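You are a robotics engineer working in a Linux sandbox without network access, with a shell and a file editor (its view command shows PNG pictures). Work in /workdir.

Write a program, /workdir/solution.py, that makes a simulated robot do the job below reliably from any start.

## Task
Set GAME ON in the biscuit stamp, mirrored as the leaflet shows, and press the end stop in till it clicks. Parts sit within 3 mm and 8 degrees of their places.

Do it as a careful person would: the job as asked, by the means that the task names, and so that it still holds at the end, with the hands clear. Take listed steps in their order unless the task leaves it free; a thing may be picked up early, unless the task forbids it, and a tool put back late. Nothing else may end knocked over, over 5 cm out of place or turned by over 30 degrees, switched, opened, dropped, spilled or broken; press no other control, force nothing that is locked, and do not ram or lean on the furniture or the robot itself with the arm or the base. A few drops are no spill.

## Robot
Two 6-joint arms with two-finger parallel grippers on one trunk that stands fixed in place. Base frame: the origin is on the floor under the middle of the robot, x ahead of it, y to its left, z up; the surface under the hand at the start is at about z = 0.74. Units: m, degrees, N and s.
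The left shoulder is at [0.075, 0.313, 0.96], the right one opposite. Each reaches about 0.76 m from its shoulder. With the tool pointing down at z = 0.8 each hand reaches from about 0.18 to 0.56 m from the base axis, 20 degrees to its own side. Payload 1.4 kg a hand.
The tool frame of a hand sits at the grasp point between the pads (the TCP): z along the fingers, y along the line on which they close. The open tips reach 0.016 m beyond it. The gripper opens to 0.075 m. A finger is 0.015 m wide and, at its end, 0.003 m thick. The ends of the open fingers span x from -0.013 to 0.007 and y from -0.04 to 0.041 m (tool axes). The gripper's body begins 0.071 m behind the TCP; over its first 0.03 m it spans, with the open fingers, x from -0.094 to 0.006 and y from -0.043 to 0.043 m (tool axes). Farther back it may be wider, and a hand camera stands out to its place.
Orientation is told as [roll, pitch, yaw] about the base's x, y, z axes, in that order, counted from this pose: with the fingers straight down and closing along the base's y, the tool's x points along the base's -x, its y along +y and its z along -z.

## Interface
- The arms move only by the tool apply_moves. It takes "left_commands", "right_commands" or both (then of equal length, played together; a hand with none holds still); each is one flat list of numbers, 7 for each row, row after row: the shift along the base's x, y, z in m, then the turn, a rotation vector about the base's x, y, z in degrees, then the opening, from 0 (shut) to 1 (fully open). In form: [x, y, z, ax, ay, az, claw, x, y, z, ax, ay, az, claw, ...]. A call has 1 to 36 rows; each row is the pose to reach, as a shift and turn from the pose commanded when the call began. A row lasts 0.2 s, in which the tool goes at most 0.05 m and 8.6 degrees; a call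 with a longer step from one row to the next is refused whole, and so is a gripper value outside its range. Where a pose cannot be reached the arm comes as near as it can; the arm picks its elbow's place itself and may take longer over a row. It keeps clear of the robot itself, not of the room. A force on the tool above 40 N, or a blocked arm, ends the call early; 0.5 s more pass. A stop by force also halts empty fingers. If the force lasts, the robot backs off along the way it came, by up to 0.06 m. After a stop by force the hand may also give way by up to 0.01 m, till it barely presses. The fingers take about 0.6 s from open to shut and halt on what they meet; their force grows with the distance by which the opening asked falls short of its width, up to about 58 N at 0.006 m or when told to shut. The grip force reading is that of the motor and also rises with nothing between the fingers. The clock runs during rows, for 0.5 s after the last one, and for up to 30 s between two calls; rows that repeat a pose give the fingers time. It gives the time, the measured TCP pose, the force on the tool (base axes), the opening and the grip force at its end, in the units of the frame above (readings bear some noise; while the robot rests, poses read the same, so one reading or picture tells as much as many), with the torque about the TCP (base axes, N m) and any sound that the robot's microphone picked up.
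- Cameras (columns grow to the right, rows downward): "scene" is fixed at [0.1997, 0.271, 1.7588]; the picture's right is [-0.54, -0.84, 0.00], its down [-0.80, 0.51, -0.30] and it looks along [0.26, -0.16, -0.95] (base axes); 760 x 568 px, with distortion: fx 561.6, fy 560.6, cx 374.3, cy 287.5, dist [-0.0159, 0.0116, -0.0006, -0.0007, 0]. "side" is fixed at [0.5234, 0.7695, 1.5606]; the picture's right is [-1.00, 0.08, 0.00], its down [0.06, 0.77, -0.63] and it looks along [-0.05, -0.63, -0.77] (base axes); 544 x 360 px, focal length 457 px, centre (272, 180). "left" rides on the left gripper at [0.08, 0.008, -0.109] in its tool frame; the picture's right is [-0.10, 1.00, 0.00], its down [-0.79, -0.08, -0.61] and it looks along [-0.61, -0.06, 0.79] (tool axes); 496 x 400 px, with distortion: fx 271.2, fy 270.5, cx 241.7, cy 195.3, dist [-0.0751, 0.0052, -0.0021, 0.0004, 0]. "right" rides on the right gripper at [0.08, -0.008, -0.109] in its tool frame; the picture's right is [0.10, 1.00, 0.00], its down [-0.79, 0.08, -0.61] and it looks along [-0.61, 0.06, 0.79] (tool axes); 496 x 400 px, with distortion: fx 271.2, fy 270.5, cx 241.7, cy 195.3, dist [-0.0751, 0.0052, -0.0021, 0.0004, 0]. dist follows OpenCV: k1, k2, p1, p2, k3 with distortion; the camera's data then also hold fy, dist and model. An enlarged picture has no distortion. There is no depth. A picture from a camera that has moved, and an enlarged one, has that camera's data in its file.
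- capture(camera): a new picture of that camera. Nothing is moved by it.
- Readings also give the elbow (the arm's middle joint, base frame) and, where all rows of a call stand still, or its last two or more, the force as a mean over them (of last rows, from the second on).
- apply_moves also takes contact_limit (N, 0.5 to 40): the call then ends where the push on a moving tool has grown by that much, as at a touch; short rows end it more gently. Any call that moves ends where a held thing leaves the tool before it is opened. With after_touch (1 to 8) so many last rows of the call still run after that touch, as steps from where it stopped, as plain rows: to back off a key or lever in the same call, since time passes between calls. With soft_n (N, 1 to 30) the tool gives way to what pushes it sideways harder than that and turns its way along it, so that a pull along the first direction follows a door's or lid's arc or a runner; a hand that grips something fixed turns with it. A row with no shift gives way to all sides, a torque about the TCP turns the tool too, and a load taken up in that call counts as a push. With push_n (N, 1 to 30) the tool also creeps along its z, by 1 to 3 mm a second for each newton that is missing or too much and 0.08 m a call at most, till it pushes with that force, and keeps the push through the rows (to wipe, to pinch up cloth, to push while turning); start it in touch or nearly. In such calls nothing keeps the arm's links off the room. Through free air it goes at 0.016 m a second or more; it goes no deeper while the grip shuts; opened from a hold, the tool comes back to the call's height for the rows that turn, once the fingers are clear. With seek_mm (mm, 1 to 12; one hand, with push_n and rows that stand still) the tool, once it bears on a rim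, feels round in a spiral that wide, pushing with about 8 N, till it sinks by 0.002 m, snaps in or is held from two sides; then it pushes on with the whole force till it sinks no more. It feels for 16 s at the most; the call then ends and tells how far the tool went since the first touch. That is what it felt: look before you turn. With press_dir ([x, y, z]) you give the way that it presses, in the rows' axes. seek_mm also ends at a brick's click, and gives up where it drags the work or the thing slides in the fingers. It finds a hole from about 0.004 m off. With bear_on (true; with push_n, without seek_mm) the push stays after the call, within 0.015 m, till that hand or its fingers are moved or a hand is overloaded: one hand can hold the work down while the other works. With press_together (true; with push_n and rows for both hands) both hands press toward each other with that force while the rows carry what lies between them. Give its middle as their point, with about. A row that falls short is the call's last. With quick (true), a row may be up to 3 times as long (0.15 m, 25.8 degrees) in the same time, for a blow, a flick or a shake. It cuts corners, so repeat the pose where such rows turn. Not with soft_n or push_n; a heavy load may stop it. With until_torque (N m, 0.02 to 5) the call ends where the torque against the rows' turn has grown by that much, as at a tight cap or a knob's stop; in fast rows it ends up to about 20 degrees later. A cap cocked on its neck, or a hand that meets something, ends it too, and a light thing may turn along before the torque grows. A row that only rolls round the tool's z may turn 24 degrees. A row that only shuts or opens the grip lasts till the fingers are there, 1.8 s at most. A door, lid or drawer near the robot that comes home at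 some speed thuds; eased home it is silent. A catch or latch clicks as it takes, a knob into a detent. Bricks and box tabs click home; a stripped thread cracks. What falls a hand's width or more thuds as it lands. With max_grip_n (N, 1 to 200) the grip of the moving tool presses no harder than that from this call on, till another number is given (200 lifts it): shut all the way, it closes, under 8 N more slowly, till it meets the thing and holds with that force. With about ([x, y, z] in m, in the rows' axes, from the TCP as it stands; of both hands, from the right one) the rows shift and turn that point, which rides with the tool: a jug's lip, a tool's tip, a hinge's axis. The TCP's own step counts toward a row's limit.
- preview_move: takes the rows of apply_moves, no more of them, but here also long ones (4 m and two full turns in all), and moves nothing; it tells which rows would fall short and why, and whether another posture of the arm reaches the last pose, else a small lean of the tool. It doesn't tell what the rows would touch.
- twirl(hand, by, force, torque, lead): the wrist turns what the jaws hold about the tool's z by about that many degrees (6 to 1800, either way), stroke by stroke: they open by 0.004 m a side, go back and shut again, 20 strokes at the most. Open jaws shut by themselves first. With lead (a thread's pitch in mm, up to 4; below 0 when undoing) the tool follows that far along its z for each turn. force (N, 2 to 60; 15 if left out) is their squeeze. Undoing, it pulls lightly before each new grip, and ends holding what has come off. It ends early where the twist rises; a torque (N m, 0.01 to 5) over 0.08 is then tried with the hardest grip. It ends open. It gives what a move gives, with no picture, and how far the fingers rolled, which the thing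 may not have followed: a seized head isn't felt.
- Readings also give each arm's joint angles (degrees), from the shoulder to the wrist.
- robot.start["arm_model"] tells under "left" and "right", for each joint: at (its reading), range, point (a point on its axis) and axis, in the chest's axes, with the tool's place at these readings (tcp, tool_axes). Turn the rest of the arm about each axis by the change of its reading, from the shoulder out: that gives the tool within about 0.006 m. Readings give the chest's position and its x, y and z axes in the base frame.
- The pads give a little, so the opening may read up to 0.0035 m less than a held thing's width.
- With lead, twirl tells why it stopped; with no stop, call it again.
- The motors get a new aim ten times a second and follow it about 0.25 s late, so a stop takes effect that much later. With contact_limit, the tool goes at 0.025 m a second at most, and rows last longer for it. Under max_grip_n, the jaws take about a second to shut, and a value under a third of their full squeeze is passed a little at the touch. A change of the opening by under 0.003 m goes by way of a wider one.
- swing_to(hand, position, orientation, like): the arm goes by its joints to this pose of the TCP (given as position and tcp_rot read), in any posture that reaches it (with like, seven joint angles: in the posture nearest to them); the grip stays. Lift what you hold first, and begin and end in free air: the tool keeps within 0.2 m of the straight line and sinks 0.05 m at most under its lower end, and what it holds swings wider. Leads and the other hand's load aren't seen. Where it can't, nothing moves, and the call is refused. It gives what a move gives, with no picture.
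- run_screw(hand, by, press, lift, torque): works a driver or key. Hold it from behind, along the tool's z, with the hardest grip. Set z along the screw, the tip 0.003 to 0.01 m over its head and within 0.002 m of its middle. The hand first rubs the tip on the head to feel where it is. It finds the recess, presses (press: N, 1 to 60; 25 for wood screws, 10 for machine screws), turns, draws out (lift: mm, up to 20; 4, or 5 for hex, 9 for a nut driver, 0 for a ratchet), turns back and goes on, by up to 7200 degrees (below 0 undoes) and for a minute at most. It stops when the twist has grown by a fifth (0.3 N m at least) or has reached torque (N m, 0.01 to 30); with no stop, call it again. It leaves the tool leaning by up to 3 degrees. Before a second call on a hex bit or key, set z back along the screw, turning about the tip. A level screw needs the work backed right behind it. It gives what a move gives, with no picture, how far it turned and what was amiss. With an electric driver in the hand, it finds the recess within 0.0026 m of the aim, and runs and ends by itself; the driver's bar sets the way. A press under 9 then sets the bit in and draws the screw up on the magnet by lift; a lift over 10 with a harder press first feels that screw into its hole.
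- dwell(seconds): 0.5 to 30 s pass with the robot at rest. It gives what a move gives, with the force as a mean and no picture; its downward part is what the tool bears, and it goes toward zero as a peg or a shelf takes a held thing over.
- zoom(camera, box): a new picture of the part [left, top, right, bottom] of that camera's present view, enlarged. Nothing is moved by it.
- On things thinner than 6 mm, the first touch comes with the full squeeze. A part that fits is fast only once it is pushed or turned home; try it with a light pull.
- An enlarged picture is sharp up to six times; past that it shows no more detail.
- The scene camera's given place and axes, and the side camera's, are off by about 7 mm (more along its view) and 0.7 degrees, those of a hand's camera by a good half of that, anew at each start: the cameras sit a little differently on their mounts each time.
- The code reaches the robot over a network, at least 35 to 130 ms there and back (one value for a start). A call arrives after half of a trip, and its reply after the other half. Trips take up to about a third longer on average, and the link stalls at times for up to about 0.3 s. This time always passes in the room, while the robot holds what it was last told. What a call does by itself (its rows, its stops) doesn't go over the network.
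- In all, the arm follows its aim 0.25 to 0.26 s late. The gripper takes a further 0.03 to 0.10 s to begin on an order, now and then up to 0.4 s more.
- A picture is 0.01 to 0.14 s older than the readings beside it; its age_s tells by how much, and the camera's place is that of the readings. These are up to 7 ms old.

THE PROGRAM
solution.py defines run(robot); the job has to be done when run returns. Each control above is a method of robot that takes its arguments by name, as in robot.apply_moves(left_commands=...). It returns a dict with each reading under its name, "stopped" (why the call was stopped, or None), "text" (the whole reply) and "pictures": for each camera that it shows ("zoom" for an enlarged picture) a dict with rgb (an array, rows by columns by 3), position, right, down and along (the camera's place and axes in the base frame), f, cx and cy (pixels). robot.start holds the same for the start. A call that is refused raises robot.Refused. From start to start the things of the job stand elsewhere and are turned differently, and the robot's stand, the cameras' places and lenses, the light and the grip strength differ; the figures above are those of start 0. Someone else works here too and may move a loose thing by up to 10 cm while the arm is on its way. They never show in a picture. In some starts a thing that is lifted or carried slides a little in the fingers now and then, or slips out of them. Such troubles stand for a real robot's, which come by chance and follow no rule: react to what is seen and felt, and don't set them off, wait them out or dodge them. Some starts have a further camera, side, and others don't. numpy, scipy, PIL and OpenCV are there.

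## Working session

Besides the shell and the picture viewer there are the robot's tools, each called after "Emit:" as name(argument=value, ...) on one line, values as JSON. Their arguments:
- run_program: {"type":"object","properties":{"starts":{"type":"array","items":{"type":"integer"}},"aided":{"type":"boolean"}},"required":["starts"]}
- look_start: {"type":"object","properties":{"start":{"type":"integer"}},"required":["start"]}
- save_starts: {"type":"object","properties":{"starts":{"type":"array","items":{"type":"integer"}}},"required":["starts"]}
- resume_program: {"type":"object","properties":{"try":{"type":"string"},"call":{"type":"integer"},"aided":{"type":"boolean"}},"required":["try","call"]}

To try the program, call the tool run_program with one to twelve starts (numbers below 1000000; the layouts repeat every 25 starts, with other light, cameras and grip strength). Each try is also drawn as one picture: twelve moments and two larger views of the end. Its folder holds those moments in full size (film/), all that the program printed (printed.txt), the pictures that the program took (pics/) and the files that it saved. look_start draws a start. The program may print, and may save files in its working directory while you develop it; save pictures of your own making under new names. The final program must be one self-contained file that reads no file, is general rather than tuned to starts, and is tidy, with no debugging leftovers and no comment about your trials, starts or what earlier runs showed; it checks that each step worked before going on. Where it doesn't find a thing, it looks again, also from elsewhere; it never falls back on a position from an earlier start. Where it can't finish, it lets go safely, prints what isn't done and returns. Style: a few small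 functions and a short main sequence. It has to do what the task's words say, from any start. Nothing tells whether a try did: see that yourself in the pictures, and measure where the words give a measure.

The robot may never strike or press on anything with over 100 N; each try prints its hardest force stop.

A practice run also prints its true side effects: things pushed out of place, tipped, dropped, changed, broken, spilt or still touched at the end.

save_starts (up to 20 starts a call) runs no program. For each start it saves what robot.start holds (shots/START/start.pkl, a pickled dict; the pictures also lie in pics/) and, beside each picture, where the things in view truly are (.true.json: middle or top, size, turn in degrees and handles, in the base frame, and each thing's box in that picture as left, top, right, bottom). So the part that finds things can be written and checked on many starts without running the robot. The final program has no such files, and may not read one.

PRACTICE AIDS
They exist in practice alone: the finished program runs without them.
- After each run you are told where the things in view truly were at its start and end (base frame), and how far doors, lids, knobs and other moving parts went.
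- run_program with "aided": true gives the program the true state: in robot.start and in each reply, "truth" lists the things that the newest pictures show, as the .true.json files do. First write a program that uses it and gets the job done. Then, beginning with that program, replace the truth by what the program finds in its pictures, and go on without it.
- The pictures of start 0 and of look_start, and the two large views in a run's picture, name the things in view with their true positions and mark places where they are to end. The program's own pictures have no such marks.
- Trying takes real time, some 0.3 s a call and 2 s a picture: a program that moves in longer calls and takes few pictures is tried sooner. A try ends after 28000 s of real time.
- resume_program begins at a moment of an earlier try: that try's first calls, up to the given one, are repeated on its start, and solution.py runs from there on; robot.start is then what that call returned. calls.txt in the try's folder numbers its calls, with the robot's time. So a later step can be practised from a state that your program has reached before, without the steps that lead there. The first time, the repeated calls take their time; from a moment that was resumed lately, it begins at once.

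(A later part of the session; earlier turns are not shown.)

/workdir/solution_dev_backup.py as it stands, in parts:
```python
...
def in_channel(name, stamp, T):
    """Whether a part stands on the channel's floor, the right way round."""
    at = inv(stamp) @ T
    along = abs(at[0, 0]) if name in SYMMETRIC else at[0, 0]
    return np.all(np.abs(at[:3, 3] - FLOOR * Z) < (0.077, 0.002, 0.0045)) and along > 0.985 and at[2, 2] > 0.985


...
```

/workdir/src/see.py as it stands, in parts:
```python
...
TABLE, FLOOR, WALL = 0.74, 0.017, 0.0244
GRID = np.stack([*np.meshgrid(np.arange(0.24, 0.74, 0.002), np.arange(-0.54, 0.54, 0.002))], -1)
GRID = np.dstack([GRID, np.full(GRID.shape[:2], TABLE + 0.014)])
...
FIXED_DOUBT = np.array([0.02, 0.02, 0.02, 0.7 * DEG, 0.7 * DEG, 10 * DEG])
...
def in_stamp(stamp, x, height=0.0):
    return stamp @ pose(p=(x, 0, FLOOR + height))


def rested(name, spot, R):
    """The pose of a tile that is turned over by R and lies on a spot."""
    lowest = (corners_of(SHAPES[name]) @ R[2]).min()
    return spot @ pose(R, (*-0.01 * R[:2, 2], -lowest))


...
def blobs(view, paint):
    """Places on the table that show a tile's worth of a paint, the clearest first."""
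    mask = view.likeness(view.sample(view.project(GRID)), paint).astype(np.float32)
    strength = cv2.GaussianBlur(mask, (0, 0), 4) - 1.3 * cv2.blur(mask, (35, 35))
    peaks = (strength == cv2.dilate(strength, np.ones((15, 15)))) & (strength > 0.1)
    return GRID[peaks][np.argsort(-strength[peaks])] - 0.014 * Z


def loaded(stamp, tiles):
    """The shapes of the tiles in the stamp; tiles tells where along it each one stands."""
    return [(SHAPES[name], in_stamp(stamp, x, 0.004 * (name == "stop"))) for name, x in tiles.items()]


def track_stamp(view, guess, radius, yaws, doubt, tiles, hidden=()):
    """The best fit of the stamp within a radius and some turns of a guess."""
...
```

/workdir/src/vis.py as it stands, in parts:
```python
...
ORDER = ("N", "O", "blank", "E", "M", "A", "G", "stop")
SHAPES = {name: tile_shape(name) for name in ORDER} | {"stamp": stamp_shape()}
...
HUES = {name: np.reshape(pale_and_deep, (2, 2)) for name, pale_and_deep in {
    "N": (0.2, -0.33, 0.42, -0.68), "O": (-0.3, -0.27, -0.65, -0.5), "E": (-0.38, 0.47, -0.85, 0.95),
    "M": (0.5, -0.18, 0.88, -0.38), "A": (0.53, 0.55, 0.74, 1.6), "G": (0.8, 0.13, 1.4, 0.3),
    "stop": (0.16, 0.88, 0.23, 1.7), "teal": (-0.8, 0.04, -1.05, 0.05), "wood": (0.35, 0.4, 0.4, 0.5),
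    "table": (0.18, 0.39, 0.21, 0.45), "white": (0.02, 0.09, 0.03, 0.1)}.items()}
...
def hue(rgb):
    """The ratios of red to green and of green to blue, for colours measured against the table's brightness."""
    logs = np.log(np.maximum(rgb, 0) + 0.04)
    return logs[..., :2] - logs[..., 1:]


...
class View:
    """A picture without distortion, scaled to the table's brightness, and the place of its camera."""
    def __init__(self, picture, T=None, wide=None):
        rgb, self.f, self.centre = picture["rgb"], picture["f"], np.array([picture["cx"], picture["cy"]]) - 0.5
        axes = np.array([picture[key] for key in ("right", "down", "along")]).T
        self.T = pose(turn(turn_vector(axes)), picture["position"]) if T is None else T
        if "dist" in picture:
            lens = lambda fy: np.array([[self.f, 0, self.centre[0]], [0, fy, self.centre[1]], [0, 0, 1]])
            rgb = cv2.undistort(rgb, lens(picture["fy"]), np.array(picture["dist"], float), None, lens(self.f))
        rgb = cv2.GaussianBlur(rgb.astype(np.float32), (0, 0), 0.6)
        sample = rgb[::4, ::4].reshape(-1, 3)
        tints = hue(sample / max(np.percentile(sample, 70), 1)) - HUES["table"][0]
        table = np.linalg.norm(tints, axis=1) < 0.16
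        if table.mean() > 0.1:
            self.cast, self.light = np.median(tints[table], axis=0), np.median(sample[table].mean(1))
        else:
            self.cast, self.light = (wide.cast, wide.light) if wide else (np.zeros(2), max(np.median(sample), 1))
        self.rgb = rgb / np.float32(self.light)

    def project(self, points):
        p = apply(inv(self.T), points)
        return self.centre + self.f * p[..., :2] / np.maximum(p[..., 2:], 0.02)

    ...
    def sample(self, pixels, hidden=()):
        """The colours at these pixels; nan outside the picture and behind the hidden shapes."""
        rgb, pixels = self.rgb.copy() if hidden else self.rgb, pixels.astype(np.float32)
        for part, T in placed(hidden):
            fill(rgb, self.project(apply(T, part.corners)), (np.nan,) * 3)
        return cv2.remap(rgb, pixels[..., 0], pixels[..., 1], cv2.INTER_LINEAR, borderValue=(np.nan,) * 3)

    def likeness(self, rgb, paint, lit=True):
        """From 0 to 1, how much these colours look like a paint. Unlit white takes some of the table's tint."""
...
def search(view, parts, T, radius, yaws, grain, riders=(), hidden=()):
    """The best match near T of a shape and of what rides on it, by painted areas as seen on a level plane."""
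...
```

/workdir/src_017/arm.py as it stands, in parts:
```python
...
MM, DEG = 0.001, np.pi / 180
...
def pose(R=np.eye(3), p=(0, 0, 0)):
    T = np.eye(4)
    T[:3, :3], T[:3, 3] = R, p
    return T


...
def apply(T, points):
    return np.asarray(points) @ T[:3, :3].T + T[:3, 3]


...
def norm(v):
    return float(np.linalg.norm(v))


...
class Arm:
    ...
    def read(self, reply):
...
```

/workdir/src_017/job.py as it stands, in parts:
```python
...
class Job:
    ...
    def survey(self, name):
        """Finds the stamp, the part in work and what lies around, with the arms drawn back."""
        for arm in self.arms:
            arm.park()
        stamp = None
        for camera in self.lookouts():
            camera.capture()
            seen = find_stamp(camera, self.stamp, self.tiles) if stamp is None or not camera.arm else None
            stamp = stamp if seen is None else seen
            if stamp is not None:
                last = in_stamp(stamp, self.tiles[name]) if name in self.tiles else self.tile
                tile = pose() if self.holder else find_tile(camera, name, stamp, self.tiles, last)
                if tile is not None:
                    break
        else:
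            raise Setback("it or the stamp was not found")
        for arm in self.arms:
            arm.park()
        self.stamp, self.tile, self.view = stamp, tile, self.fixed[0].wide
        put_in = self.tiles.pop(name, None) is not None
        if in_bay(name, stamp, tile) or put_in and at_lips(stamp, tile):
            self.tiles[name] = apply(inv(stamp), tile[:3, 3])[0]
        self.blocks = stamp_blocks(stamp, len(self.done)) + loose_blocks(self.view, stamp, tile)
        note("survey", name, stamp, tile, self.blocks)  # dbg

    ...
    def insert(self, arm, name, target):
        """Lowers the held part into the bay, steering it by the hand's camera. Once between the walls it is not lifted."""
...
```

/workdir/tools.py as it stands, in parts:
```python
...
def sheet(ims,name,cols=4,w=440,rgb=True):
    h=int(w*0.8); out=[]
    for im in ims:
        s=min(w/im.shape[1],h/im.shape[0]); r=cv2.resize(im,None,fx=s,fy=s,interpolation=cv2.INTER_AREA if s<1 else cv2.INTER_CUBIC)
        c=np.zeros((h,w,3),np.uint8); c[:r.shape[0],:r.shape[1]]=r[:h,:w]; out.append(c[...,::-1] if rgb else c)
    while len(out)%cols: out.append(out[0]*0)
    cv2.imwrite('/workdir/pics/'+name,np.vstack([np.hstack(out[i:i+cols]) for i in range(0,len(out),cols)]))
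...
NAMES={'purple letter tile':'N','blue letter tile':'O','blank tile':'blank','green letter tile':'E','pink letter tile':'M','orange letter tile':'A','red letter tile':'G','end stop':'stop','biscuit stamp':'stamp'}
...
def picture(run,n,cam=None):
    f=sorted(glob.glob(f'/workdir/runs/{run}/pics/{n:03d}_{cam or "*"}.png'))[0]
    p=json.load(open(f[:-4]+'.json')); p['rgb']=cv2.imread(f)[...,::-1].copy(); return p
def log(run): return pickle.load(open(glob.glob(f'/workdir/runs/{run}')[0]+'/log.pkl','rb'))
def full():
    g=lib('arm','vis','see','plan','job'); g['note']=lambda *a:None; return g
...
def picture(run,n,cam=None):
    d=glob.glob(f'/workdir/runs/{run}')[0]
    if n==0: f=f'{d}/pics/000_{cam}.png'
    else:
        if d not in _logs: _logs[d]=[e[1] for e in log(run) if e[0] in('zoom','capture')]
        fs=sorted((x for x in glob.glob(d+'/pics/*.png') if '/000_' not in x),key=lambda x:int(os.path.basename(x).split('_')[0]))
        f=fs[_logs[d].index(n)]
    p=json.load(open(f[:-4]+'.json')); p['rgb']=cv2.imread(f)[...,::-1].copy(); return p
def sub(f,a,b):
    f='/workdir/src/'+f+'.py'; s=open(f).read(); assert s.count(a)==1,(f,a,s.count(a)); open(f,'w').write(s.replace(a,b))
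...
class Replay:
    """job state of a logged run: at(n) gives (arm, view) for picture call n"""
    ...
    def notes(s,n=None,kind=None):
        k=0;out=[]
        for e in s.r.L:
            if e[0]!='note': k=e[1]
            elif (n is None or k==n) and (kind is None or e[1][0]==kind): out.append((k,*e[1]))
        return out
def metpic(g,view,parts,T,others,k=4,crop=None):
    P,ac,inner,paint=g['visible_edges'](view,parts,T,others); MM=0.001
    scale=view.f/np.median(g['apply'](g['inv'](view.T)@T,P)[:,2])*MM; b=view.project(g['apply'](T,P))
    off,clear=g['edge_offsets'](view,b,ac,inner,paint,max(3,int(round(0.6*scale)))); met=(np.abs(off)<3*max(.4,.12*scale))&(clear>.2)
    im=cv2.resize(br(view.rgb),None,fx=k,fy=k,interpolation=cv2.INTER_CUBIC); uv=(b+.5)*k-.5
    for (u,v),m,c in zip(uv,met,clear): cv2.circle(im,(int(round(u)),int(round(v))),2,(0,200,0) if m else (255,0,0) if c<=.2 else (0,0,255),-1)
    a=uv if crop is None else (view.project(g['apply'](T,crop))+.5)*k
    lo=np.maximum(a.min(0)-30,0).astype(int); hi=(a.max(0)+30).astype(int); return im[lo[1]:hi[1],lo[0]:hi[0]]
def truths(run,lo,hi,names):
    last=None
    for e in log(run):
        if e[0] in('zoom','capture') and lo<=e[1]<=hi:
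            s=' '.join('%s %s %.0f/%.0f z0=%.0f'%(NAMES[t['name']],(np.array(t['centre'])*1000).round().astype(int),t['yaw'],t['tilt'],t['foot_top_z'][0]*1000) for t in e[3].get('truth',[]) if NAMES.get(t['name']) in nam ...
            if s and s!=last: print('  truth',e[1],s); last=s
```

View /workdir/pics/a.png

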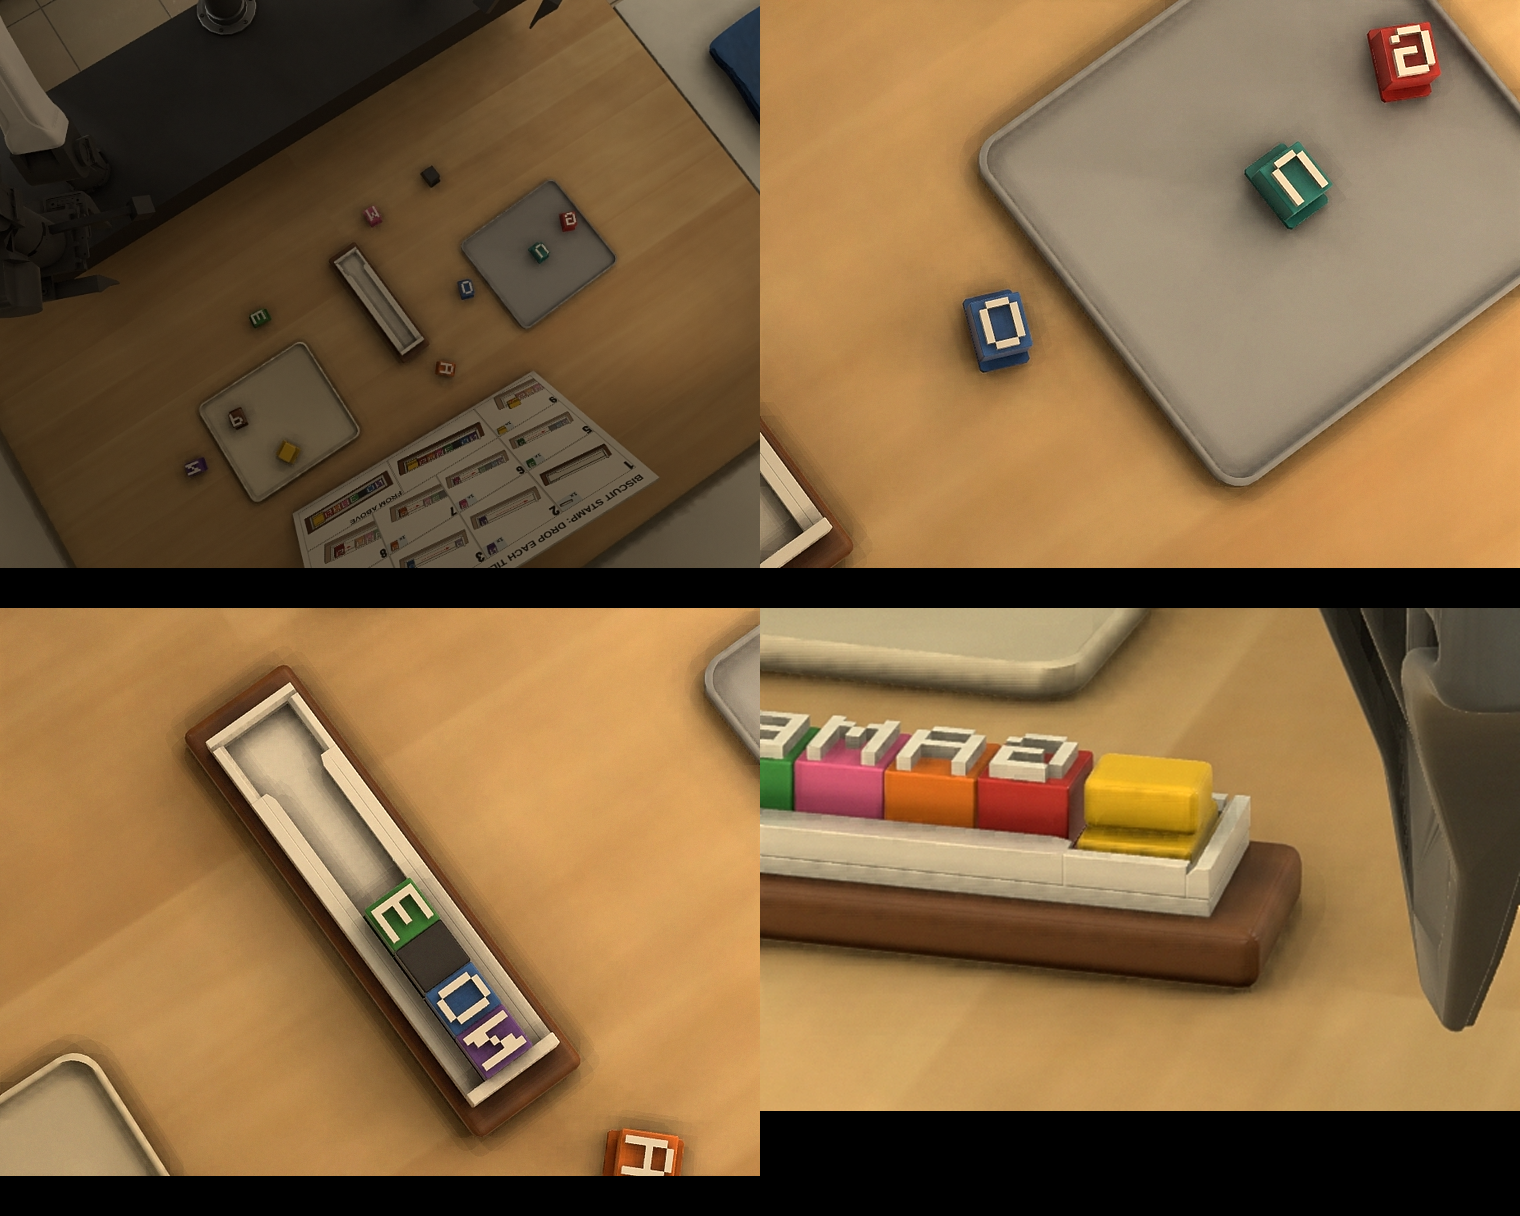

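```bash
cd /workdir && cat > cast.py <<'E'
from tools import *
g=full(); globals().update(g)
def mode(p):
    rgb=cv2.GaussianBlur(p['rgb'].astype(np.float32),(0,0),0.6)[::4,::4].reshape(-1,3)
    t=hue(rgb/max(np.percentile(rgb,70),1))-HUES['table'][0]
    c=np.zeros(2)
    for r in (0.25,0.2,0.15,0.12,0.1,0.1):
        m=np.linalg.norm(t-c,axis=1)<r
        if m.any(): c=np.median(t[m],axis=0)
    return c,m.mean()
for d in sorted(glob.glob('/workdir/runs/01[2478]*')):
    run=os.path.basename(d); s=run
    for cam in ('scene','side','left','right'):
        if not os.path.exists(f'{d}/pics/000_{cam}.png'): s+=' |'+' '*24; continue
        p=picture(run,0,cam); v=View(p); c,sh=mode(p)
        s+=' | %5.2f %5.2f >%5.2f %5.2f'%(*v.cast,*c)
    print(s)
E
OMP_NUM_THREADS=1 python3 cast.py
```

```text
012_start25 |  0.04  0.02 > 0.04  0.02 |  0.07  0.03 > 0.07  0.03 | -0.01 -0.05 >-0.01 -0.05 |  0.04  0.01 > 0.04  0.01
012_start26 | -0.01  0.01 >-0.00  0.01 | -0.01 -0.00 >-0.01  0.00 | -0.01 -0.02 >-0.01 -0.02 |  0.00  0.03 > 0.00  0.03
012_start27 |  0.07  0.05 > 0.07  0.06 |  0.09  0.08 > 0.10  0.09 |  0.06  0.06 > 0.06  0.07 |  0.09  0.07 > 0.09  0.08
012_start28 | -0.03  0.02 >-0.03  0.02 | -0.02  0.03 >-0.02  0.03 |  0.00  0.05 > 0.00  0.05 |  0.01  0.04 > 0.01  0.04
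012_start29 |  0.02  0.02 > 0.02  0.02 |  0.02  0.04 > 0.02  0.04 | -0.00  0.05 >-0.00  0.05 | -0.01  0.03 >-0.01  0.03
012_start30 |  0.04  0.06 > 0.04  0.06 | -0.00  0.04 >-0.00  0.04 |  0.01  0.05 > 0.01  0.05 |  0.01  0.03 > 0.01  0.04
012_start31 |  0.06  0.09 >-0.14 -0.22 |  0.01  0.08 > 0.01  0.08 |  0.08  0.09 > 0.08  0.10 |  0.06  0.11 > 0.07  0.13
012_start32 | -0.01 -0.03 >-0.01 -0.03 | -0.03 -0.01 >-0.02 -0.01 | -0.03 -0.01 >-0.03 -0.01 | -0.05 -0.03 >-0.05 -0.03
012_start33 |  0.00  0.04 > 0.00  0.04 |  0.10  0.07 >-0.09 -0.24 |  0.07  0.06 > 0.08  0.06 |  0.03  0.04 > 0.03  0.04
012_start34 | -0.04 -0.03 >-0.04 -0.03 | -0.04 -0.03 >-0.04 -0.03 | -0.04 -0.03 >-0.04 -0.03 | -0.02  0.02 >-0.02  0.02
012_start35 |  0.07  0.06 > 0.07  0.06 |  0.03  0.02 > 0.03  0.02 |  0.04  0.03 > 0.05  0.04 |  0.05  0.06 > 0.05  0.06
012_start36 | -0.01  0.04 >-0.01  0.04 |  0.06  0.08 > 0.06  0.08 |  0.03  0.03 > 0.04  0.03 | -0.01  0.04 >-0.01  0.04
014_start50 |  0.01  0.02 > 0.01  0.02 |  0.04  0.06 > 0.04  0.06 | -0.00  0.04 > 0.00  0.04 |  0.05  0.05 > 0.05  0.05
014_start51 |  0.04  0.05 > 0.05  0.05 |  0.06  0.06 > 0.07  0.07 |  0.01  0.03 > 0.01  0.03 |  0.04  0.05 > 0.04  0.05
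014_start52 | -0.02 -0.00 >-0.02 -0.00 | -0.00 -0.01 >-0.00 -0.01 |  0.02  0.01 > 0.02  0.01 | -0.00 -0.00 >-0.00 -0.00
014_start53 | -0.02 -0.07 >-0.02 -0.07 | -0.04 -0.07 >-0.04 -0.07 |  0.00 -0.07 > 0.00 -0.07 | -0.05 -0.10 >-0.04 -0.10
014_start54 |  0.02  0.03 > 0.02  0.04 |  0.06  0.05 > 0.06  0.05 |  0.00  0.01 > 0.00  0.01 |  0.03  0.04 > 0.03  0.04
014_start55 |  0.03  0.01 > 0.03  0.02 |  0.02  0.05 > 0.02  0.05 |  0.09  0.03 > 0.09  0.04 |  0.02 -0.02 > 0.02 -0.02
014_start56 | -0.04 -0.08 >-0.04 -0.08 | -0.03 -0.08 >-0.03 -0.09 | -0.03 -0.08 >-0.03 -0.08 | -0.03 -0.05 >-0.03 -0.05
014_start57 |  0.03  0.05 > 0.03  0.05 |  0.00  0.05 > 0.00  0.05 |  0.02  0.09 > 0.02  0.09 |  0.02  0.06 > 0.02  0.06
014_start58 | -0.02  0.04 >-0.02  0.04 | -0.01  0.04 >-0.01  0.04 |  0.01  0.03 > 0.01  0.03 | -0.01  0.03 >-0.01  0.03
014_start59 |  0.03  0.03 > 0.03  0.03 | -0.02 -0.03 >-0.02 -0.03 |  0.06  0.02 > 0.06  0.02 |  0.09  0.06 > 0.09  0.07
014_start60 | -0.01 -0.03 >-0.01 -0.03 | -0.03 -0.06 >-0.03 -0.06 | -0.02 -0.04 >-0.02 -0.04 | -0.03 -0.05 >-0.03 -0.05
014_start61 | -0.01  0.00 >-0.01  0.00 |  0.03  0.02 > 0.03  0.02 | -0.04  0.00 >-0.04  0.00 | -0.01  0.02 >-0.01  0.02
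017_start75 |  0.01  0.09 > 0.02  0.11 |  0.00  0.07 > 0.00  0.07 |  0.01  0.07 > 0.01  0.07 | -0.07 -0.01 >-0.07 -0.01
017_start76 |  0.01 -0.04 > 0.02 -0.04 | -0.00 -0.05 > 0.00 -0.05 |  0.01 -0.05 > 0.01 -0.05 | -0.02 -0.05 >-0.02 -0.05
017_start77 |  0.05  0.06 > 0.05  0.07 |  0.07  0.06 > 0.07  0.06 |  0.05  0.05 > 0.05  0.05 |  0.08  0.07 > 0.08  0.07
017_start78 |  0.01  0.01 > 0.01  0.01 |  0.03  0.03 > 0.04  0.03 | -0.00  0.00 > 0.00  0.00 | -0.01 -0.03 >-0.01 -0.03
017_start79 |  0.02 -0.00 > 0.02 -0.00 |  0.06  0.02 > 0.06  0.02 |  0.03 -0.02 > 0.03 -0.02 |  0.03 -0.00 > 0.03 -0.00
017_start80 |  0.02  0.03 > 0.02  0.03 |  0.05  0.05 > 0.05  0.06 |  0.02  0.02 > 0.02  0.02 |  0.00 -0.01 > 0.00 -0.01
017_start81 | -0.00  0.02 >-0.00  0.02 | -0.00  0.04 > 0.00  0.04 | -0.00  0.01 >-0.00  0.01 | -0.00  0.03 >-0.00  0.03
017_start82 | -0.01 -0.05 >-0.01 -0.05 |  0.05 -0.02 > 0.05 -0.02 | -0.02 -0.08 >-0.02 -0.09 |  0.00 -0.05 > 0.00 -0.05
017_start83 |  0.03 -0.00 > 0.03  0.00 |  0.01  0.05 > 0.01  0.05 |  0.05  0.06 > 0.05  0.06 |  0.09  0.05 > 0.09  0.05
017_start84 | -0.07 -0.06 >-0.07 -0.06 | -0.03 -0.04 >-0.03 -0.03 | -0.03 -0.03 >-0.03 -0.03 | -0.04 -0.05 >-0.04 -0.05
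017_start85 | -0.02 -0.01 >-0.02 -0.01 | -0.07 -0.06 >-0.07 -0.06 | -0.10 -0.07 >-0.10 -0.07 | -0.03 -0.01 >-0.03 -0.01
017_start86 | -0.03 -0.01 >-0.03 -0.01 |  0.00  0.01 > 0.01  0.02 | -0.01 -0.01 >-0.01 -0.00 |  0.00  0.03 > 0.00  0.03
018_start100 |  0.02  0.05 > 0.02  0.05 | -0.01  0.04 >-0.00  0.04 | -0.02  0.02 >-0.02  0.02 |  0.00  0.06 > 0.00  0.06
018_start101 |  0.01  0.04 > 0.01  0.04 |  0.05  0.06 > 0.05  0.07 |  0.02  0.03 > 0.02  0.03 | -0.01  0.03 >-0.01  0.03
018_start102 | -0.04 -0.06 >-0.04 -0.06 | -0.04 -0.08 >-0.04 -0.08 | -0.04 -0.08 >-0.04 -0.08 | -0.04 -0.05 >-0.04 -0.05
018_start103 |  0.05  0.04 > 0.05  0.04 |  0.08  0.06 >-0.10 -0.23 |  0.03  0.02 > 0.03  0.02 |  0.04  0.02 > 0.04  0.03
018_start104 | -0.00 -0.01 > 0.00 -0.00 |  0.03  0.03 > 0.03  0.03 | -0.02 -0.02 >-0.01 -0.02 |  0.01  0.02 > 0.01  0.02
018_start105 | -0.03 -0.02 >-0.03 -0.02 |  0.01 -0.02 > 0.01 -0.02 | -0.02 -0.02 >-0.02 -0.02 |  0.01 -0.01 > 0.01 -0.01
018_start106 |  0.05  0.03 > 0.05  0.04 |  0.05  0.04 > 0.05  0.04 |  0.03  0.01 > 0.03  0.01 |  0.09  0.07 > 0.09  0.07
018_start107 |  0.06  0.05 > 0.06  0.06 |  0.04  0.05 > 0.04  0.05 | -0.01  0.01 >-0.01  0.01 |  0.04  0.05 > 0.04  0.05
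018_start108 |  0.05  0.08 > 0.05  0.08 |  0.03  0.05 > 0.03  0.05 |  0.04  0.05 > 0.04  0.05 | -0.01  0.02 >-0.01  0.02
018_start109 |  0.02  0.02 > 0.02  0.02 | -0.03 -0.02 >-0.03 -0.02 |  0.02 -0.00 > 0.02 -0.00 |  0.02  0.03 > 0.02  0.03
018_start110 | -0.02  0.01 >-0.02  0.01 |  0.03  0.09 > 0.03  0.10 | -0.01  0.02 >-0.01  0.03 | -0.00  0.06 >-0.00  0.06
018_start111 |  0.00 -0.06 > 0.13  0.16 |  0.06  0.09 >-0.12 -0.19 |  0.05  0.06 > 0.05  0.06 |  0.01  0.04 > 0.01  0.05
```

```bash
cd /workdir && python3 -c "
from tools import *
L=log('018_start111')
for e in L:
    if e[0]=='zoom' and e[1] in(820,864,1311,1361):
        print(e[1],[(NAMES[t['name']],t['centre'],t['tilt'],t['foot_top_z']) for t in e[3]['truth'] if NAMES.get(t['name']) in('stop',)])
"; python3 lg.py 018_start111 796 815 moves | cut -c1-150; for r in runs/01[78]*; do python3 lg.py $(basename $r) off | grep "off stop" | awk '{gsub(/[\[\]]/,""); if (($4<9&&$4>-9)&&($5<9&&$5>-9)) printf "%s %s %s; ", $4,$5,$6}'; echo; done
```

```text
820 [('stop', [0.365, -0.05, 0.768], 0, [0.759, 0.777])]
864 [('stop', [0.366, -0.049, 0.768], 0, [0.759, 0.777])]
1311 [('stop', [0.363, -0.047, 0.768], 0, [0.759, 0.777])]
1361 [('stop', [0.364, -0.046, 0.767], 0, [0.758, 0.776])]
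   796 r t=2225 rows=28 cmd=[-205.2 239.3 0.2] p=[354.4 -41.4 832.8] F=[1.4 2.2 0.0] gap=17.2  
797 see_stamp 0.90 <436.1 -36.5 742.5|-2.8 0.7 -179.0>
   798 r t=2232 rows=6 cmd=[2.4 -4.7 -40.9] p=[358.6 -40.2 808.7] F=[-0.4 0.8 1.5] gap=17.2  
799 see_stamp 0.93 <436.7 -40.1 741.7|-3.0 0.6 -179.3>
799 see_held stop 0.67 <6.7 0.2 25.6|180.0 25.9 -0.1> [0.0 -0.0 0.0 0.0 0.0 0.0]
799 miss [1.0 -4.7 21.2 -0.2 0.1 0.3] 24.67
   800 r t=2234 rows=3 cmd=[1.1 -3.9 -13.2] p=[358.7 -45.3 793.3] F=[-0.9 0.2 1.7] gap=17.2  
   801 r t=2235 rows=3 cmd=[1.7 1.5 0.5] p=[361.0 -43.5 793.8] F=[-0.5 0.5 2.2] gap=17.2  
   802 r t=2236 rows=3 cmd=[-0.4 -0.8 -0.1] p=[360.8 -43.7 793.7] F=[-2.0 0.4 1.1] gap=17.2  
803 see_stamp 0.96 <436.9 -40.6 741.9|-3.0 0.8 -179.3>
803 see_held stop 0.67 <6.7 0.2 25.6|180.0 25.9 -0.1> [-0.0 -0.0 0.0 0.0 0.0 0.0]
803 miss [-0.5 -0.6 6.4 0.6 -0.9 0.3] 9.88
   804 r t=2238 rows=3 cmd=[-0.4 -0.3 -2.9] p=[361.6 -43.0 792.6] F=[-0.9 0.4 1.3] gap=17.2  
   805 r t=2240 rows=3 cmd=[-0.7 -0.8 -2.1] p=[360.7 -43.9 790.3] F=[-0.3 0.9 1.0] gap=17.2  
806 see_stamp 0.97 <436.6 -40.9 742.0|-3.0 0.9 -179.3>
806 miss [-0.6 -0.3 3.0 0.8 -1.2 0.4] 6.49
   807 r t=2241 rows=3 cmd=[-0.8 0.6 -2.2] p=[359.8 -44.3 787.8] F=[-0.6 0.8 2.3] gap=17.2  
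   808 r t=2243 rows=3 cmd=[1.0 0.9 -2.3] p=[360.5 -43.7 785.3] F=[-1.0 -0.4 2.6] gap=17.2  
809 see_stamp 0.97 <436.8 -40.9 742.2|-3.0 1.1 -179.4>
809 miss [-0.2 -0.2 -2.0 0.7 -1.5 0.0] 1.52
   810 r t=2244 rows=3 cmd=[1.5 0.3 3.6] p=[360.7 -43.8 785.5] F=[-0.4 1.2 1.9] gap=17.2  
   811 r t=2246 rows=2 cmd=[0.0 0.0 0.0] p=[360.7 -43.9 785.4] F=[-0.5 0.1 1.1] gap=35.4  
   812 r t=2247 rows=6 cmd=[6.9 6.4 61.4] p=[361.7 -43.7 828.4] F=[0.5 0.8 -3.7] gap=35.4  
   813 r t=2255 rows=36 cmd=[-147.7 -276.3 87.4] p=[217.0 -316.0 923.9] F=[-0.1 1.6 -1.9] gap=35.4  
   814 r t=2256 rows=1 cmd=[-4.6 -7.3 2.6] p=[211.0 -322.3 924.8] F=[-0.1 1.3 -1.8] gap=35.4  
-0.0 -0.4 0.1; 0.2 0.0 -0.1; 
-0.1 -0.2 0.1; -0.0 -0.1 -0.0; 
0.1 -0.5 0.2; 0.0 -0.1 -0.0; 
0.5 -0.0 0.0; 0.3 0.0 -0.1; 
0.5 0.2 -0.1; 0.1 -0.0 -0.2; 
-0.2 0.2 -0.0; -0.2 -0.0 0.0; 
0.2 0.2 -0.0; 0.2 -0.0 -0.0; 
-0.5 0.5 0.0; -0.2 0.3 0.0; 
-0.1 0.1 -0.1; 
-0.7 0.3 -0.0; -0.3 0.2 0.0; 
-0.5 0.7 0.1; -0.2 0.1 0.1; 
0.0 -0.3 0.0; 0.1 -0.1 -0.0; 
0.5 -0.0 -0.0; 0.3 0.1 -0.1; 
-0.2 0.1 0.1; -0.2 0.0 0.0; 
-0.1 0.3 -0.0; 0.5 0.2 -0.1; 
0.3 -0.0 -0.1; 
-0.1 0.2 0.2; -0.2 -0.1 0.0; 
-0.7 0.5 0.1; -0.3 0.1 0.0; 
0.2 -1.4 0.0; -0.1 -0.2 -0.0; 
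-0.6 0.4 -0.0; -0.2 0.1 -0.0; 
0.2 0.3 0.1; 0.1 0.3 0.0; 
0.2 0.4 0.0; 0.4 0.9 -0.0; 
0.2 -0.0 -0.0; 0.1 -0.1 -0.1; 
-0.8 4.0 0.1; -1.3 4.2 -0.0; -0.9 4.4 0.0; -1.3 4.4 0.0; -1.3 4.1 -0.0; -1.1 3.9 0.1; -1.5 4.3 0.0; -1.0 4.2 -0.0; -0.9 4.2 0.0; -1.3 4.0 0.0; -0.9 4.3 0.0; -0.9 4.4 -0.0; -0.8 4.2 -0.0; -0.9 4.0 0.0; -0.5 1.4 -0.1; 
```

```bash
cd /workdir && cat > /tmp/e.py <<'E'
import sys; sys.path.insert(0,'/workdir')
from tools import *
sub('vis','''        table = np.linalg.norm(tints, axis=1) < 0.16
        if table.mean() > 0.1:
            self.cast, self.light = np.median(tints[table], axis=0), np.median(sample[table].mean(1))
        else:
            self.cast, self.light = (wide.cast, wide.light) if wide else (np.zeros(2), max(np.median(sample), 1))
''','''        warm = tints[np.linalg.norm(tints, axis=1) < 0.3]
        self.cast = wide.cast if wide else np.percentile(np.vstack([warm, (0, 0)]), 75, axis=0)
        self.light = wide.light if wide else max(np.median(sample), 1)
        table = np.linalg.norm(tints - self.cast, axis=1) < 0.15
        if table.mean() > 0.1:
            self.cast, self.light = np.median(tints[table], axis=0), np.median(sample[table].mean(1))
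''')
E
python3 /tmp/e.py; cat > cast.py <<'E'
from tools import *
g=full(); globals().update(g)
go={}; exec(''.join(open(f'/workdir/src_old/{n}.py').read() for n in ('arm','vis')),go)
worst=[]
for d in sorted(glob.glob('/workdir/runs/01[2478]*')):
    run=os.path.basename(d)
    for cam in ('scene','side','left','right'):
        if not os.path.exists(f'{d}/pics/000_{cam}.png'): continue
        p=picture(run,0,cam); v=View(p); vo=go['View'](p)
        if norm(v.cast-vo.cast)>0.025: print(run,cam,vo.cast,v.cast)
        for c in ((0.15,0.2),(-0.15,-0.2),(0.12,-0.1),(-0.1,0.12)):
            dc=np.array(c)-v.cast; q=dict(p); q['rgb']=np.clip(p['rgb']*np.exp([dc[0],0,-dc[1]]),0,255)
            e=norm(View(q).cast-c)
            if e>0.05: print('   synthetic',run,cam,c,View(q).cast)
E
OMP_NUM_THREADS=1 python3 cast.py
```

```text
   synthetic 012_start26 side (0.15, 0.2) [-0.04 -0.1 ]
   synthetic 012_start31 scene (0.15, 0.2) [-0.05 -0.1 ]
   synthetic 014_start52 side (0.15, 0.2) [-0.03 -0.09]
   synthetic 014_start56 side (0.15, 0.2) [-0.03 -0.07]
   synthetic 014_start56 side (-0.1, 0.12) [-0.12  0.07]
   synthetic 017_start81 side (0.15, 0.2) [0.11 0.12]
   synthetic 017_start85 side (0.15, 0.2) [-0.04 -0.09]
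   synthetic 017_start86 side (0.15, 0.2) [-0.04 -0.1 ]
   synthetic 018_start102 side (0.15, 0.2) [-0.03 -0.08]
018_start103 side [0.08 0.06] [ 0.01 -0.09]
   synthetic 018_start103 side (0.15, 0.2) [0.04 0.05]
   synthetic 018_start103 side (-0.15, -0.2) [-0.06 -0.02]
   synthetic 018_start103 side (0.12, -0.1) [ 0.04 -0.2 ]
   synthetic 018_start103 side (-0.1, 0.12) [-0.2  -0.02]
018_start111 scene [ 0.   -0.06] [0.13 0.16]
   synthetic 018_start111 side (0.15, 0.2) [-0.03 -0.09]
```

```bash
cd /workdir && cat > /tmp/e.py <<'E'
import sys; sys.path.insert(0,'/workdir')
from tools import *
s=open('/workdir/src/vis.py').read()
a=s.index('        rgb = cv2.GaussianBlur(rgb.astype(np.float32), (0, 0), 0.6)'); b=s.index('    def project(self, points):')
s=s[:a]+'''        self.rgb = cv2.GaussianBlur(rgb.astype(np.float32), (0, 0), 0.6)
        self.cast, self.light = (wide.cast, wide.light) if wide else self.first_tone()
        sample = self.rgb[::4, ::4].reshape(-1, 3)
        tints = hue(sample / max(np.percentile(sample, 70), 1)) - HUES["table"][0]
        table = np.linalg.norm(tints - self.cast, axis=1) < 0.15
        if table.mean() > 0.1:
            self.cast, self.light = np.median(tints[table], axis=0), np.median(sample[table].mean(1))
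        self.rgb /= np.float32(self.light)

    def first_tone(self):
        """A first guess at the colour cast and the light, from the warmer colours where the table lies."""
        rgb = np.vstack([*self.sample(self.project(GRID[::3, ::3])), *self.rgb[::40, ::40]])
        light = max(np.nanpercentile(rgb, 70), 1)
        return np.nanpercentile(hue(rgb / light), 70, axis=0) - HUES["table"][0], light

'''+s[b:]
open('/workdir/src/vis.py','w').write(s)
E
python3 /tmp/e.py; OMP_NUM_THREADS=1 python3 cast.py
```

```text
018_start111 scene [ 0.   -0.06] [0.13 0.16]
```

```bash
cd /workdir && cat > /tmp/e.py <<'E'
import sys; sys.path.insert(0,'/workdir')
from tools import *
sub('see','''def rested(name, spot, R):''','''def in_channel(stamp, name, x):
    """The pose of a part that stands in the channel; the stop rides a little high till it is pressed."""
    return in_stamp(stamp, x, 0.002 * (name == "stop"))


def rested(name, spot, R):''')
sub('see','''in_stamp(stamp, x, 0.004 * (name == "stop")))''','''in_channel(stamp, name, x))''')
sub('job','''last = in_stamp(stamp, self.tiles[name]) if''','''last = in_channel(stamp, name, self.tiles[name]) if''')
E
python3 /tmp/e.py; cat > /tmp/a.py <<'E'
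import sys; sys.path.insert(0,'/workdir')
from tools import *
g=full(); globals().update(g)
run='018_start111'
w0=View(picture(run,0,'scene')); wide=View(picture(run,9),None,w0); print(wide.cast)
s,T=search(wide, SHAPES["stamp"], pose(p=(0.46, 0, TABLE)), 0.27, np.arange(0, 180, 5) * DEG, 2.5 * MM); print(s,T[:3,3])
for n in ORDER: print(n,(blobs(wide,n)[:2]*1000).round().tolist())
R=Replay(g,run)
for n,tiles in ((66,{'N':0.071}),(334,{'N':-.074,'O':-.054,'blank':-.034,'E':-.014})):
    v=View(picture(run,n),None,wide); st=[x for x in R.notes(None,'survey') if x[0]>=60][0][3]
    print(v.cast,track_stamp(v,st,0.012,np.arange(-6,7,1.5)*DEG,FIXED_DOUBT,tiles)[0])
E
OMP_NUM_THREADS=1 python3 /tmp/a.py; python3 lg.py 018_start106 SETBACK; python3 lg.py 018_start110 SETBACK; python3 lg.py 018_start109 SETBACK; python3 lg.py 018_start105 SETBACK;python3 lg.py 018_start107 SETBACK
```

```text
[0.13 0.16]
0.6500499844551086 [ 0.45 -0.04  0.74]
N [[502.0, -402.0, 740.0], [694.0, -46.0, 740.0]]
O [[514.0, 74.0, 740.0], [694.0, -60.0, 740.0]]
blank [[334.0, 134.0, 740.0], [690.0, -72.0, 740.0]]
E [[372.0, -208.0, 740.0], [670.0, -238.0, 740.0]]
M [[340.0, 20.0, 740.0], [738.0, -102.0, 740.0]]
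A [[586.0, -30.0, 740.0]]
G [[518.0, 264.0, 740.0], [716.0, -298.0, 740.0]]
stop [[560.0, -286.0, 740.0], [666.0, -300.0, 740.0]]
[0.12 0.14] 0.6250333180583071
[0.12 0.14] 0.7267408571817513
   372 r t=724 rows=36 cmd=[-101.1 283.3 -7.3] p=[376.2 -124.4 817.5] F=[-0.1 0.3 -0.5] gap=16.6 stopped in row 36 (right hand): the held thing left the tool; the commanded pose is now the measured one 
372 SETBACK A the right arm stopped: stopped in row 36 (right hand): the held thing left the tool; the commanded pose is now the measured one
485 SETBACK G a pose is out of reach
   598 r t=1281 rows=12 cmd=[-9.5 -8.5 -12.9] p=[420.7 -59.6 789.1] F=[-1.1 -1.4 4.6] gap=0.2  snap
87 SETBACK O something may have been moved
549 SETBACK stop it cannot reach the bay as it is held
558 SETBACK stop it cannot reach the bay as it is held
   617 l t=1261 rows=12 cmd=[-6.7 5.6 -11.1] p=[305.3 28.3 797.1] F=[-0.7 0.8 5.2] gap=0.0  snap
383 SETBACK A it has moved in the fingers
392 SETBACK A the stamp is not where it was seen
   585 l t=1196 rows=12 cmd=[-15.3 7.8 -22.3] p=[483.6 28.3 795.7] F=[-0.5 -0.1 5.1] gap=0.3  snap
88 SETBACK O it is not where it was seen
589 SETBACK stop it was not gripped squarely
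   640 r t=1283 rows=12 cmd=[-12.1 -5.7 -15.1] p=[408.2 -52.0 793.9] F=[0.3 -0.1 6.6] gap=0.0  snap
192 SETBACK blank the stamp is not where it was seen
   610 r t=1291 rows=6 cmd=[9.4 11.4 18.5] p=[473.6 -13.9 797.7] F=[-1.2 -1.6 3.7] gap=0.0  snap
```

```bash
cd /workdir && cat > /tmp/a.py <<'E'
import sys; sys.path.insert(0,'/workdir')
from tools import *
g=full(); globals().update(g)
run='018_start111'
w0=View(picture(run,0,'scene')); wide=View(picture(run,9),None,w0)
R=Replay(g,run); ims=[]
for n,tiles in ((103,{'N':-0.074}),):
    v=View(picture(run,n),None,wide); st=[x for x in R.notes(None,'survey') if x[0]>=60][0][3]
    s,T=track_stamp(v,st,0.012,np.arange(-6,7,1.5)*DEG,FIXED_DOUBT,tiles); print(s)
    ims.append(metpic(g,v,SHAPES['stamp'],T,loaded(T,tiles),k=2))
    for x,y,z in ((0,0.018,WALL),(0,-0.018,WALL),(0.03,0,FLOOR),(0.095,0,0.014),(0,0.024,0.014),(0,-0.024,0.014),(0,0.06,0)):
        c=v.sample(v.project(apply(T,np.array([[(x,y,z)]]))))[0,0]; print((x,y,z),c,hue(c)-v.cast,v.likeness(c,'white'),v.likeness(c,'white',False))
sheet(ims,'a.png',1,1100)
E
OMP_NUM_THREADS=1 python3 /tmp/a.py
```

```text
0.6079857039655797
(0, 0.018, 0.0244) [1.71 1.51 1.18] [-0.    0.09] 1.0 1.0
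(0, -0.018, 0.0244) [1.77 1.56 1.23] [0.   0.08] 1.0 1.0
(0.03, 0, 0.017) [1.58 1.39 1.1 ] [0.   0.09] 1.0 1.0
(0.095, 0, 0.014) [0.61 0.39 0.22] [0.28 0.35] 0.0 0.0
(0, 0.024, 0.014) [0.41 0.22 0.08] [0.43 0.61] 0.0 0.0
(0, -0.024, 0.014) [0.84 0.48 0.26] [0.4  0.41] 0.0 0.0
(0, 0.06, 0) [1.38 1.03 0.59] [0.16 0.39] 0.0 0.0
```

View /workdir/pics/a.png

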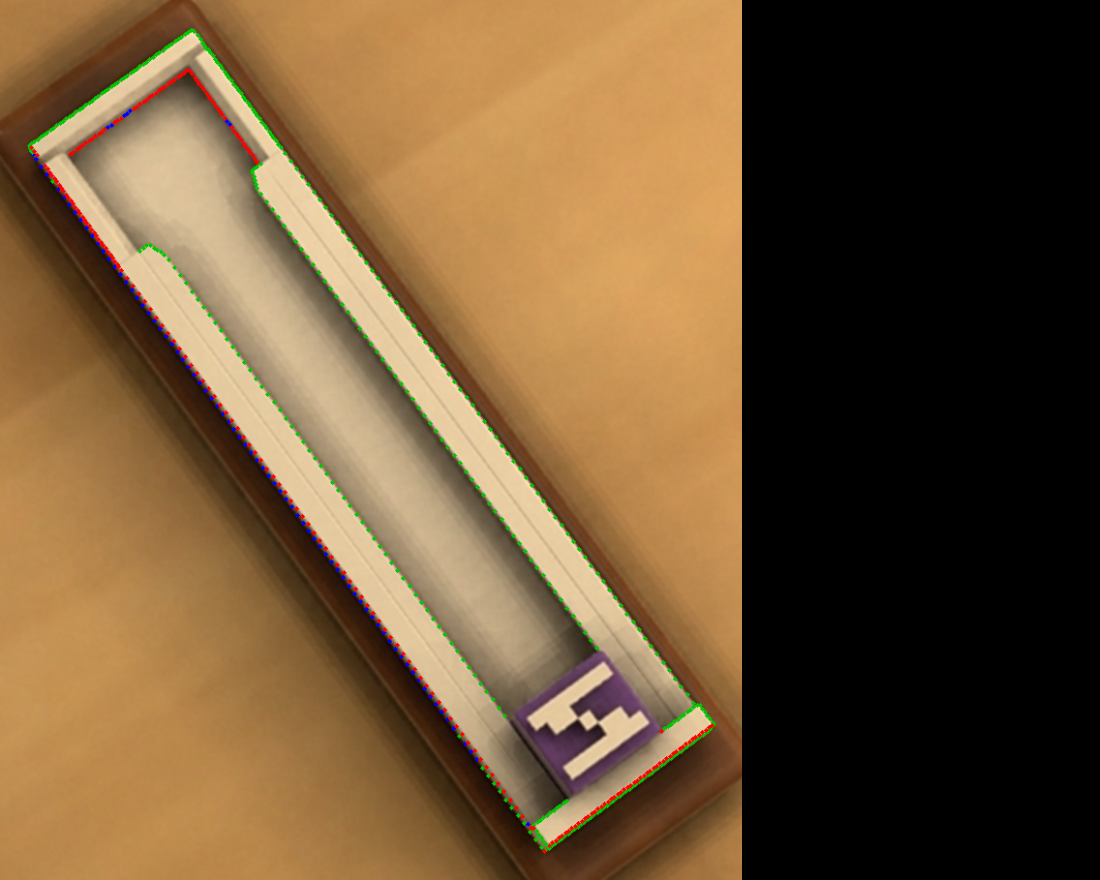

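```bash
cd /workdir && python3 lg.py 018_start106 366 400 survey plan gap see_held SETBACK tile fallen| cut -c1-150; python3 -c "
from tools import *
truths('018_start106',366,385,['A'])"; python3 lg.py 018_start106 470 495 moves | cut -c1-150
```

```text
370 gap 27.90 22.00
   372 r t=724 rows=36 cmd=[-101.1 283.3 -7.3] p=[376.2 -124.4 817.5] F=[-0.1 0.3 -0.5] gap=16.6 stopped in row 36 (right hand): the held thing left t
372 SETBACK A the right arm stopped: stopped in row 36 (right hand): the held thing left the tool; the commanded pose is now the measured one
380 survey A <496.5 -72.5 740.0|0.1 -0.1 156.5> <0.0 0.0 0.0|0.0 -0.0 0.0> [17]
380 plan A 2.37 right <5.0 -2.9 27.1|180.0 30.0 -30.0> -0.52 <350.0 0.0 740.0|0.0 -0.0 -80.0> False
392 tile scene A 0.51 <363.2 -81.7 740.0|-0.0 -0.0 -40.9>
392 fallen scene A 1.61 <356.2 -90.5 755.0|105.1 -0.9 139.6>
392 survey A <496.5 -72.5 740.0|0.1 -0.1 156.5> <356.2 -90.5 755.0|105.1 -0.9 139.6> [18]
392 plan A 11.64 left <0.0 13.3 14.4|180.0 80.0 90.0> 0.00 <350.0 0.0 740.0|0.0 -0.0 -40.0> False
  truth 367 A [ 470 -406  750] 106/0 z0=740
  truth 379 A [358 -93 753] 139/105 z0=735
470 see_stamp 0.91 <489.2 -90.1 732.7|2.3 -2.8 155.6>
470 pushed 32.00 [0.8 -0.2 0.1 0.0 -0.1 -0.2] [-5.0 -1.9 1.3] [1.4 -1.4 1.5]
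   471 r t=959 rows=4 cmd=[5.2 -2.8 -0.8] p=[451.2 -71.9 778.3] F=[-5.0 -2.8 0.5] gap=0.1  
471 pushed home [0.3 0.1 -0.3] [-5.0 -2.8 0.5]
   472 r t=962 rows=10 cmd=[-3.2 9.9 76.8] p=[446.6 -68.6 831.9] F=[0.0 -0.9 -1.9] gap=0.1  
   473 r t=969 rows=36 cmd=[-145.5 -153.8 41.4] p=[309.7 -217.7 888.1] F=[3.8 1.4 0.0] gap=0.1  
   474 r t=975 rows=25 cmd=[-97.9 -101.4 34.1] p=[211.6 -323.7 926.6] F=[2.8 0.1 1.0] gap=0.1  
476 stamp scene [0.92] [0.61]
477 tile scene A 1.56 <471.4 -61.5 757.1|0.1 -0.2 155.9>
477 fallen scene A 0.80 <470.3 -63.7 764.7|2.6 -0.6 156.0>
477 survey A <495.7 -71.9 740.0|0.1 -0.1 156.2> <471.4 -61.5 757.1|0.1 -0.2 155.9> [19]
477 off A [0.4 0.3 0.0 0.0 -0.1 -0.3]
479 stamp scene [0.92] [0.61]
481 stamp side [0.93] [0.03]
482 tile side G 1.57 <500.8 12.6 737.9|0.2 -0.1 -156.9>
482 fallen side G 0.38 <493.4 23.1 755.3|105.4 -3.1 25.2>
482 survey G <489.9 -84.8 740.0|0.4 -0.2 156.3> <500.8 12.6 737.9|0.2 -0.1 -156.9> [17]
482 off G [-16.9 -93.6 -18.6 -0.0 0.4 46.8]
482 plan G 0.69 right <1.9 -0.0 27.8|180.0 15.0 -0.0> 0.00 <424.8 -56.1 760.8|0.4 -0.2 156.3> True
   483 r t=1022 rows=36 cmd=[226.5 253.4 -89.0] p=[435.5 -69.1 840.6] F=[-4.1 -4.2 -0.5] gap=36.0  
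   484 r t=1025 rows=14 cmd=[53.6 62.6 -27.8] p=[491.4 -7.1 815.5] F=[-7.9 -5.7 0.6] gap=36.0  
485 see_tile G 0.73 <498.6 12.5 735.0|-1.0 -2.8 -157.2> <7.2 15.9 81.3|178.5 17.8 -0.2> 0.73
485 SETBACK G a pose is out of reach
   486 r t=1033 rows=36 cmd=[-179.7 -208.1 87.2] p=[312.8 -211.3 894.9] F=[3.0 0.9 0.6] gap=36.0  
   487 r t=1037 rows=17 cmd=[-100.0 -107.8 29.3] p=[213.8 -324.4 926.0] F=[2.5 -0.5 1.3] gap=36.0  
489 stamp scene [0.92] [0.63]
490 tile scene G 1.59 <506.3 26.5 737.4|0.2 -0.1 -157.1>
490 fallen scene G 0.35 <509.8 13.6 755.0|98.5 2.5 -158.0>
490 survey G <495.7 -72.0 740.0|0.1 -0.1 156.2> <506.3 26.5 737.4|0.2 -0.1 -157.1> [15]
490 off G [-16.0 -94.4 -19.4 0.2 0.1 46.7]
490 plan G 1.08 left <4.9 -0.0 26.0|180.0 20.0 -0.0> 0.00 <430.5 -43.2 760.6|0.1 -0.1 156.2> True
   491 l t=1064 rows=36 cmd=[228.8 -239.8 -83.1] p=[437.9 84.1 845.7] F=[-4.8 2.9 -0.5] gap=35.8  
   492 l t=1068 rows=14 cmd=[61.1 -67.2 -30.3] p=[499.9 17.3 819.1] F=[-6.2 5.1 0.0] gap=35.8  
493 see_tile G 0.71 <502.9 16.4 737.5|-0.7 0.3 -157.8> <25.4 -1.8 77.6|179.4 19.6 0.8> 0.85
   494 l t=1070 rows=4 cmd=[-3.5 0.4 -40.4] p=[499.8 15.6 784.6] F=[-0.2 1.0 2.1] gap=35.8  
495 see_tile G 0.96 <502.4 15.8 738.2|-0.8 0.3 -157.8> <13.3 -1.6 44.5|-179.6 19.4 0.2> 0.81
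```

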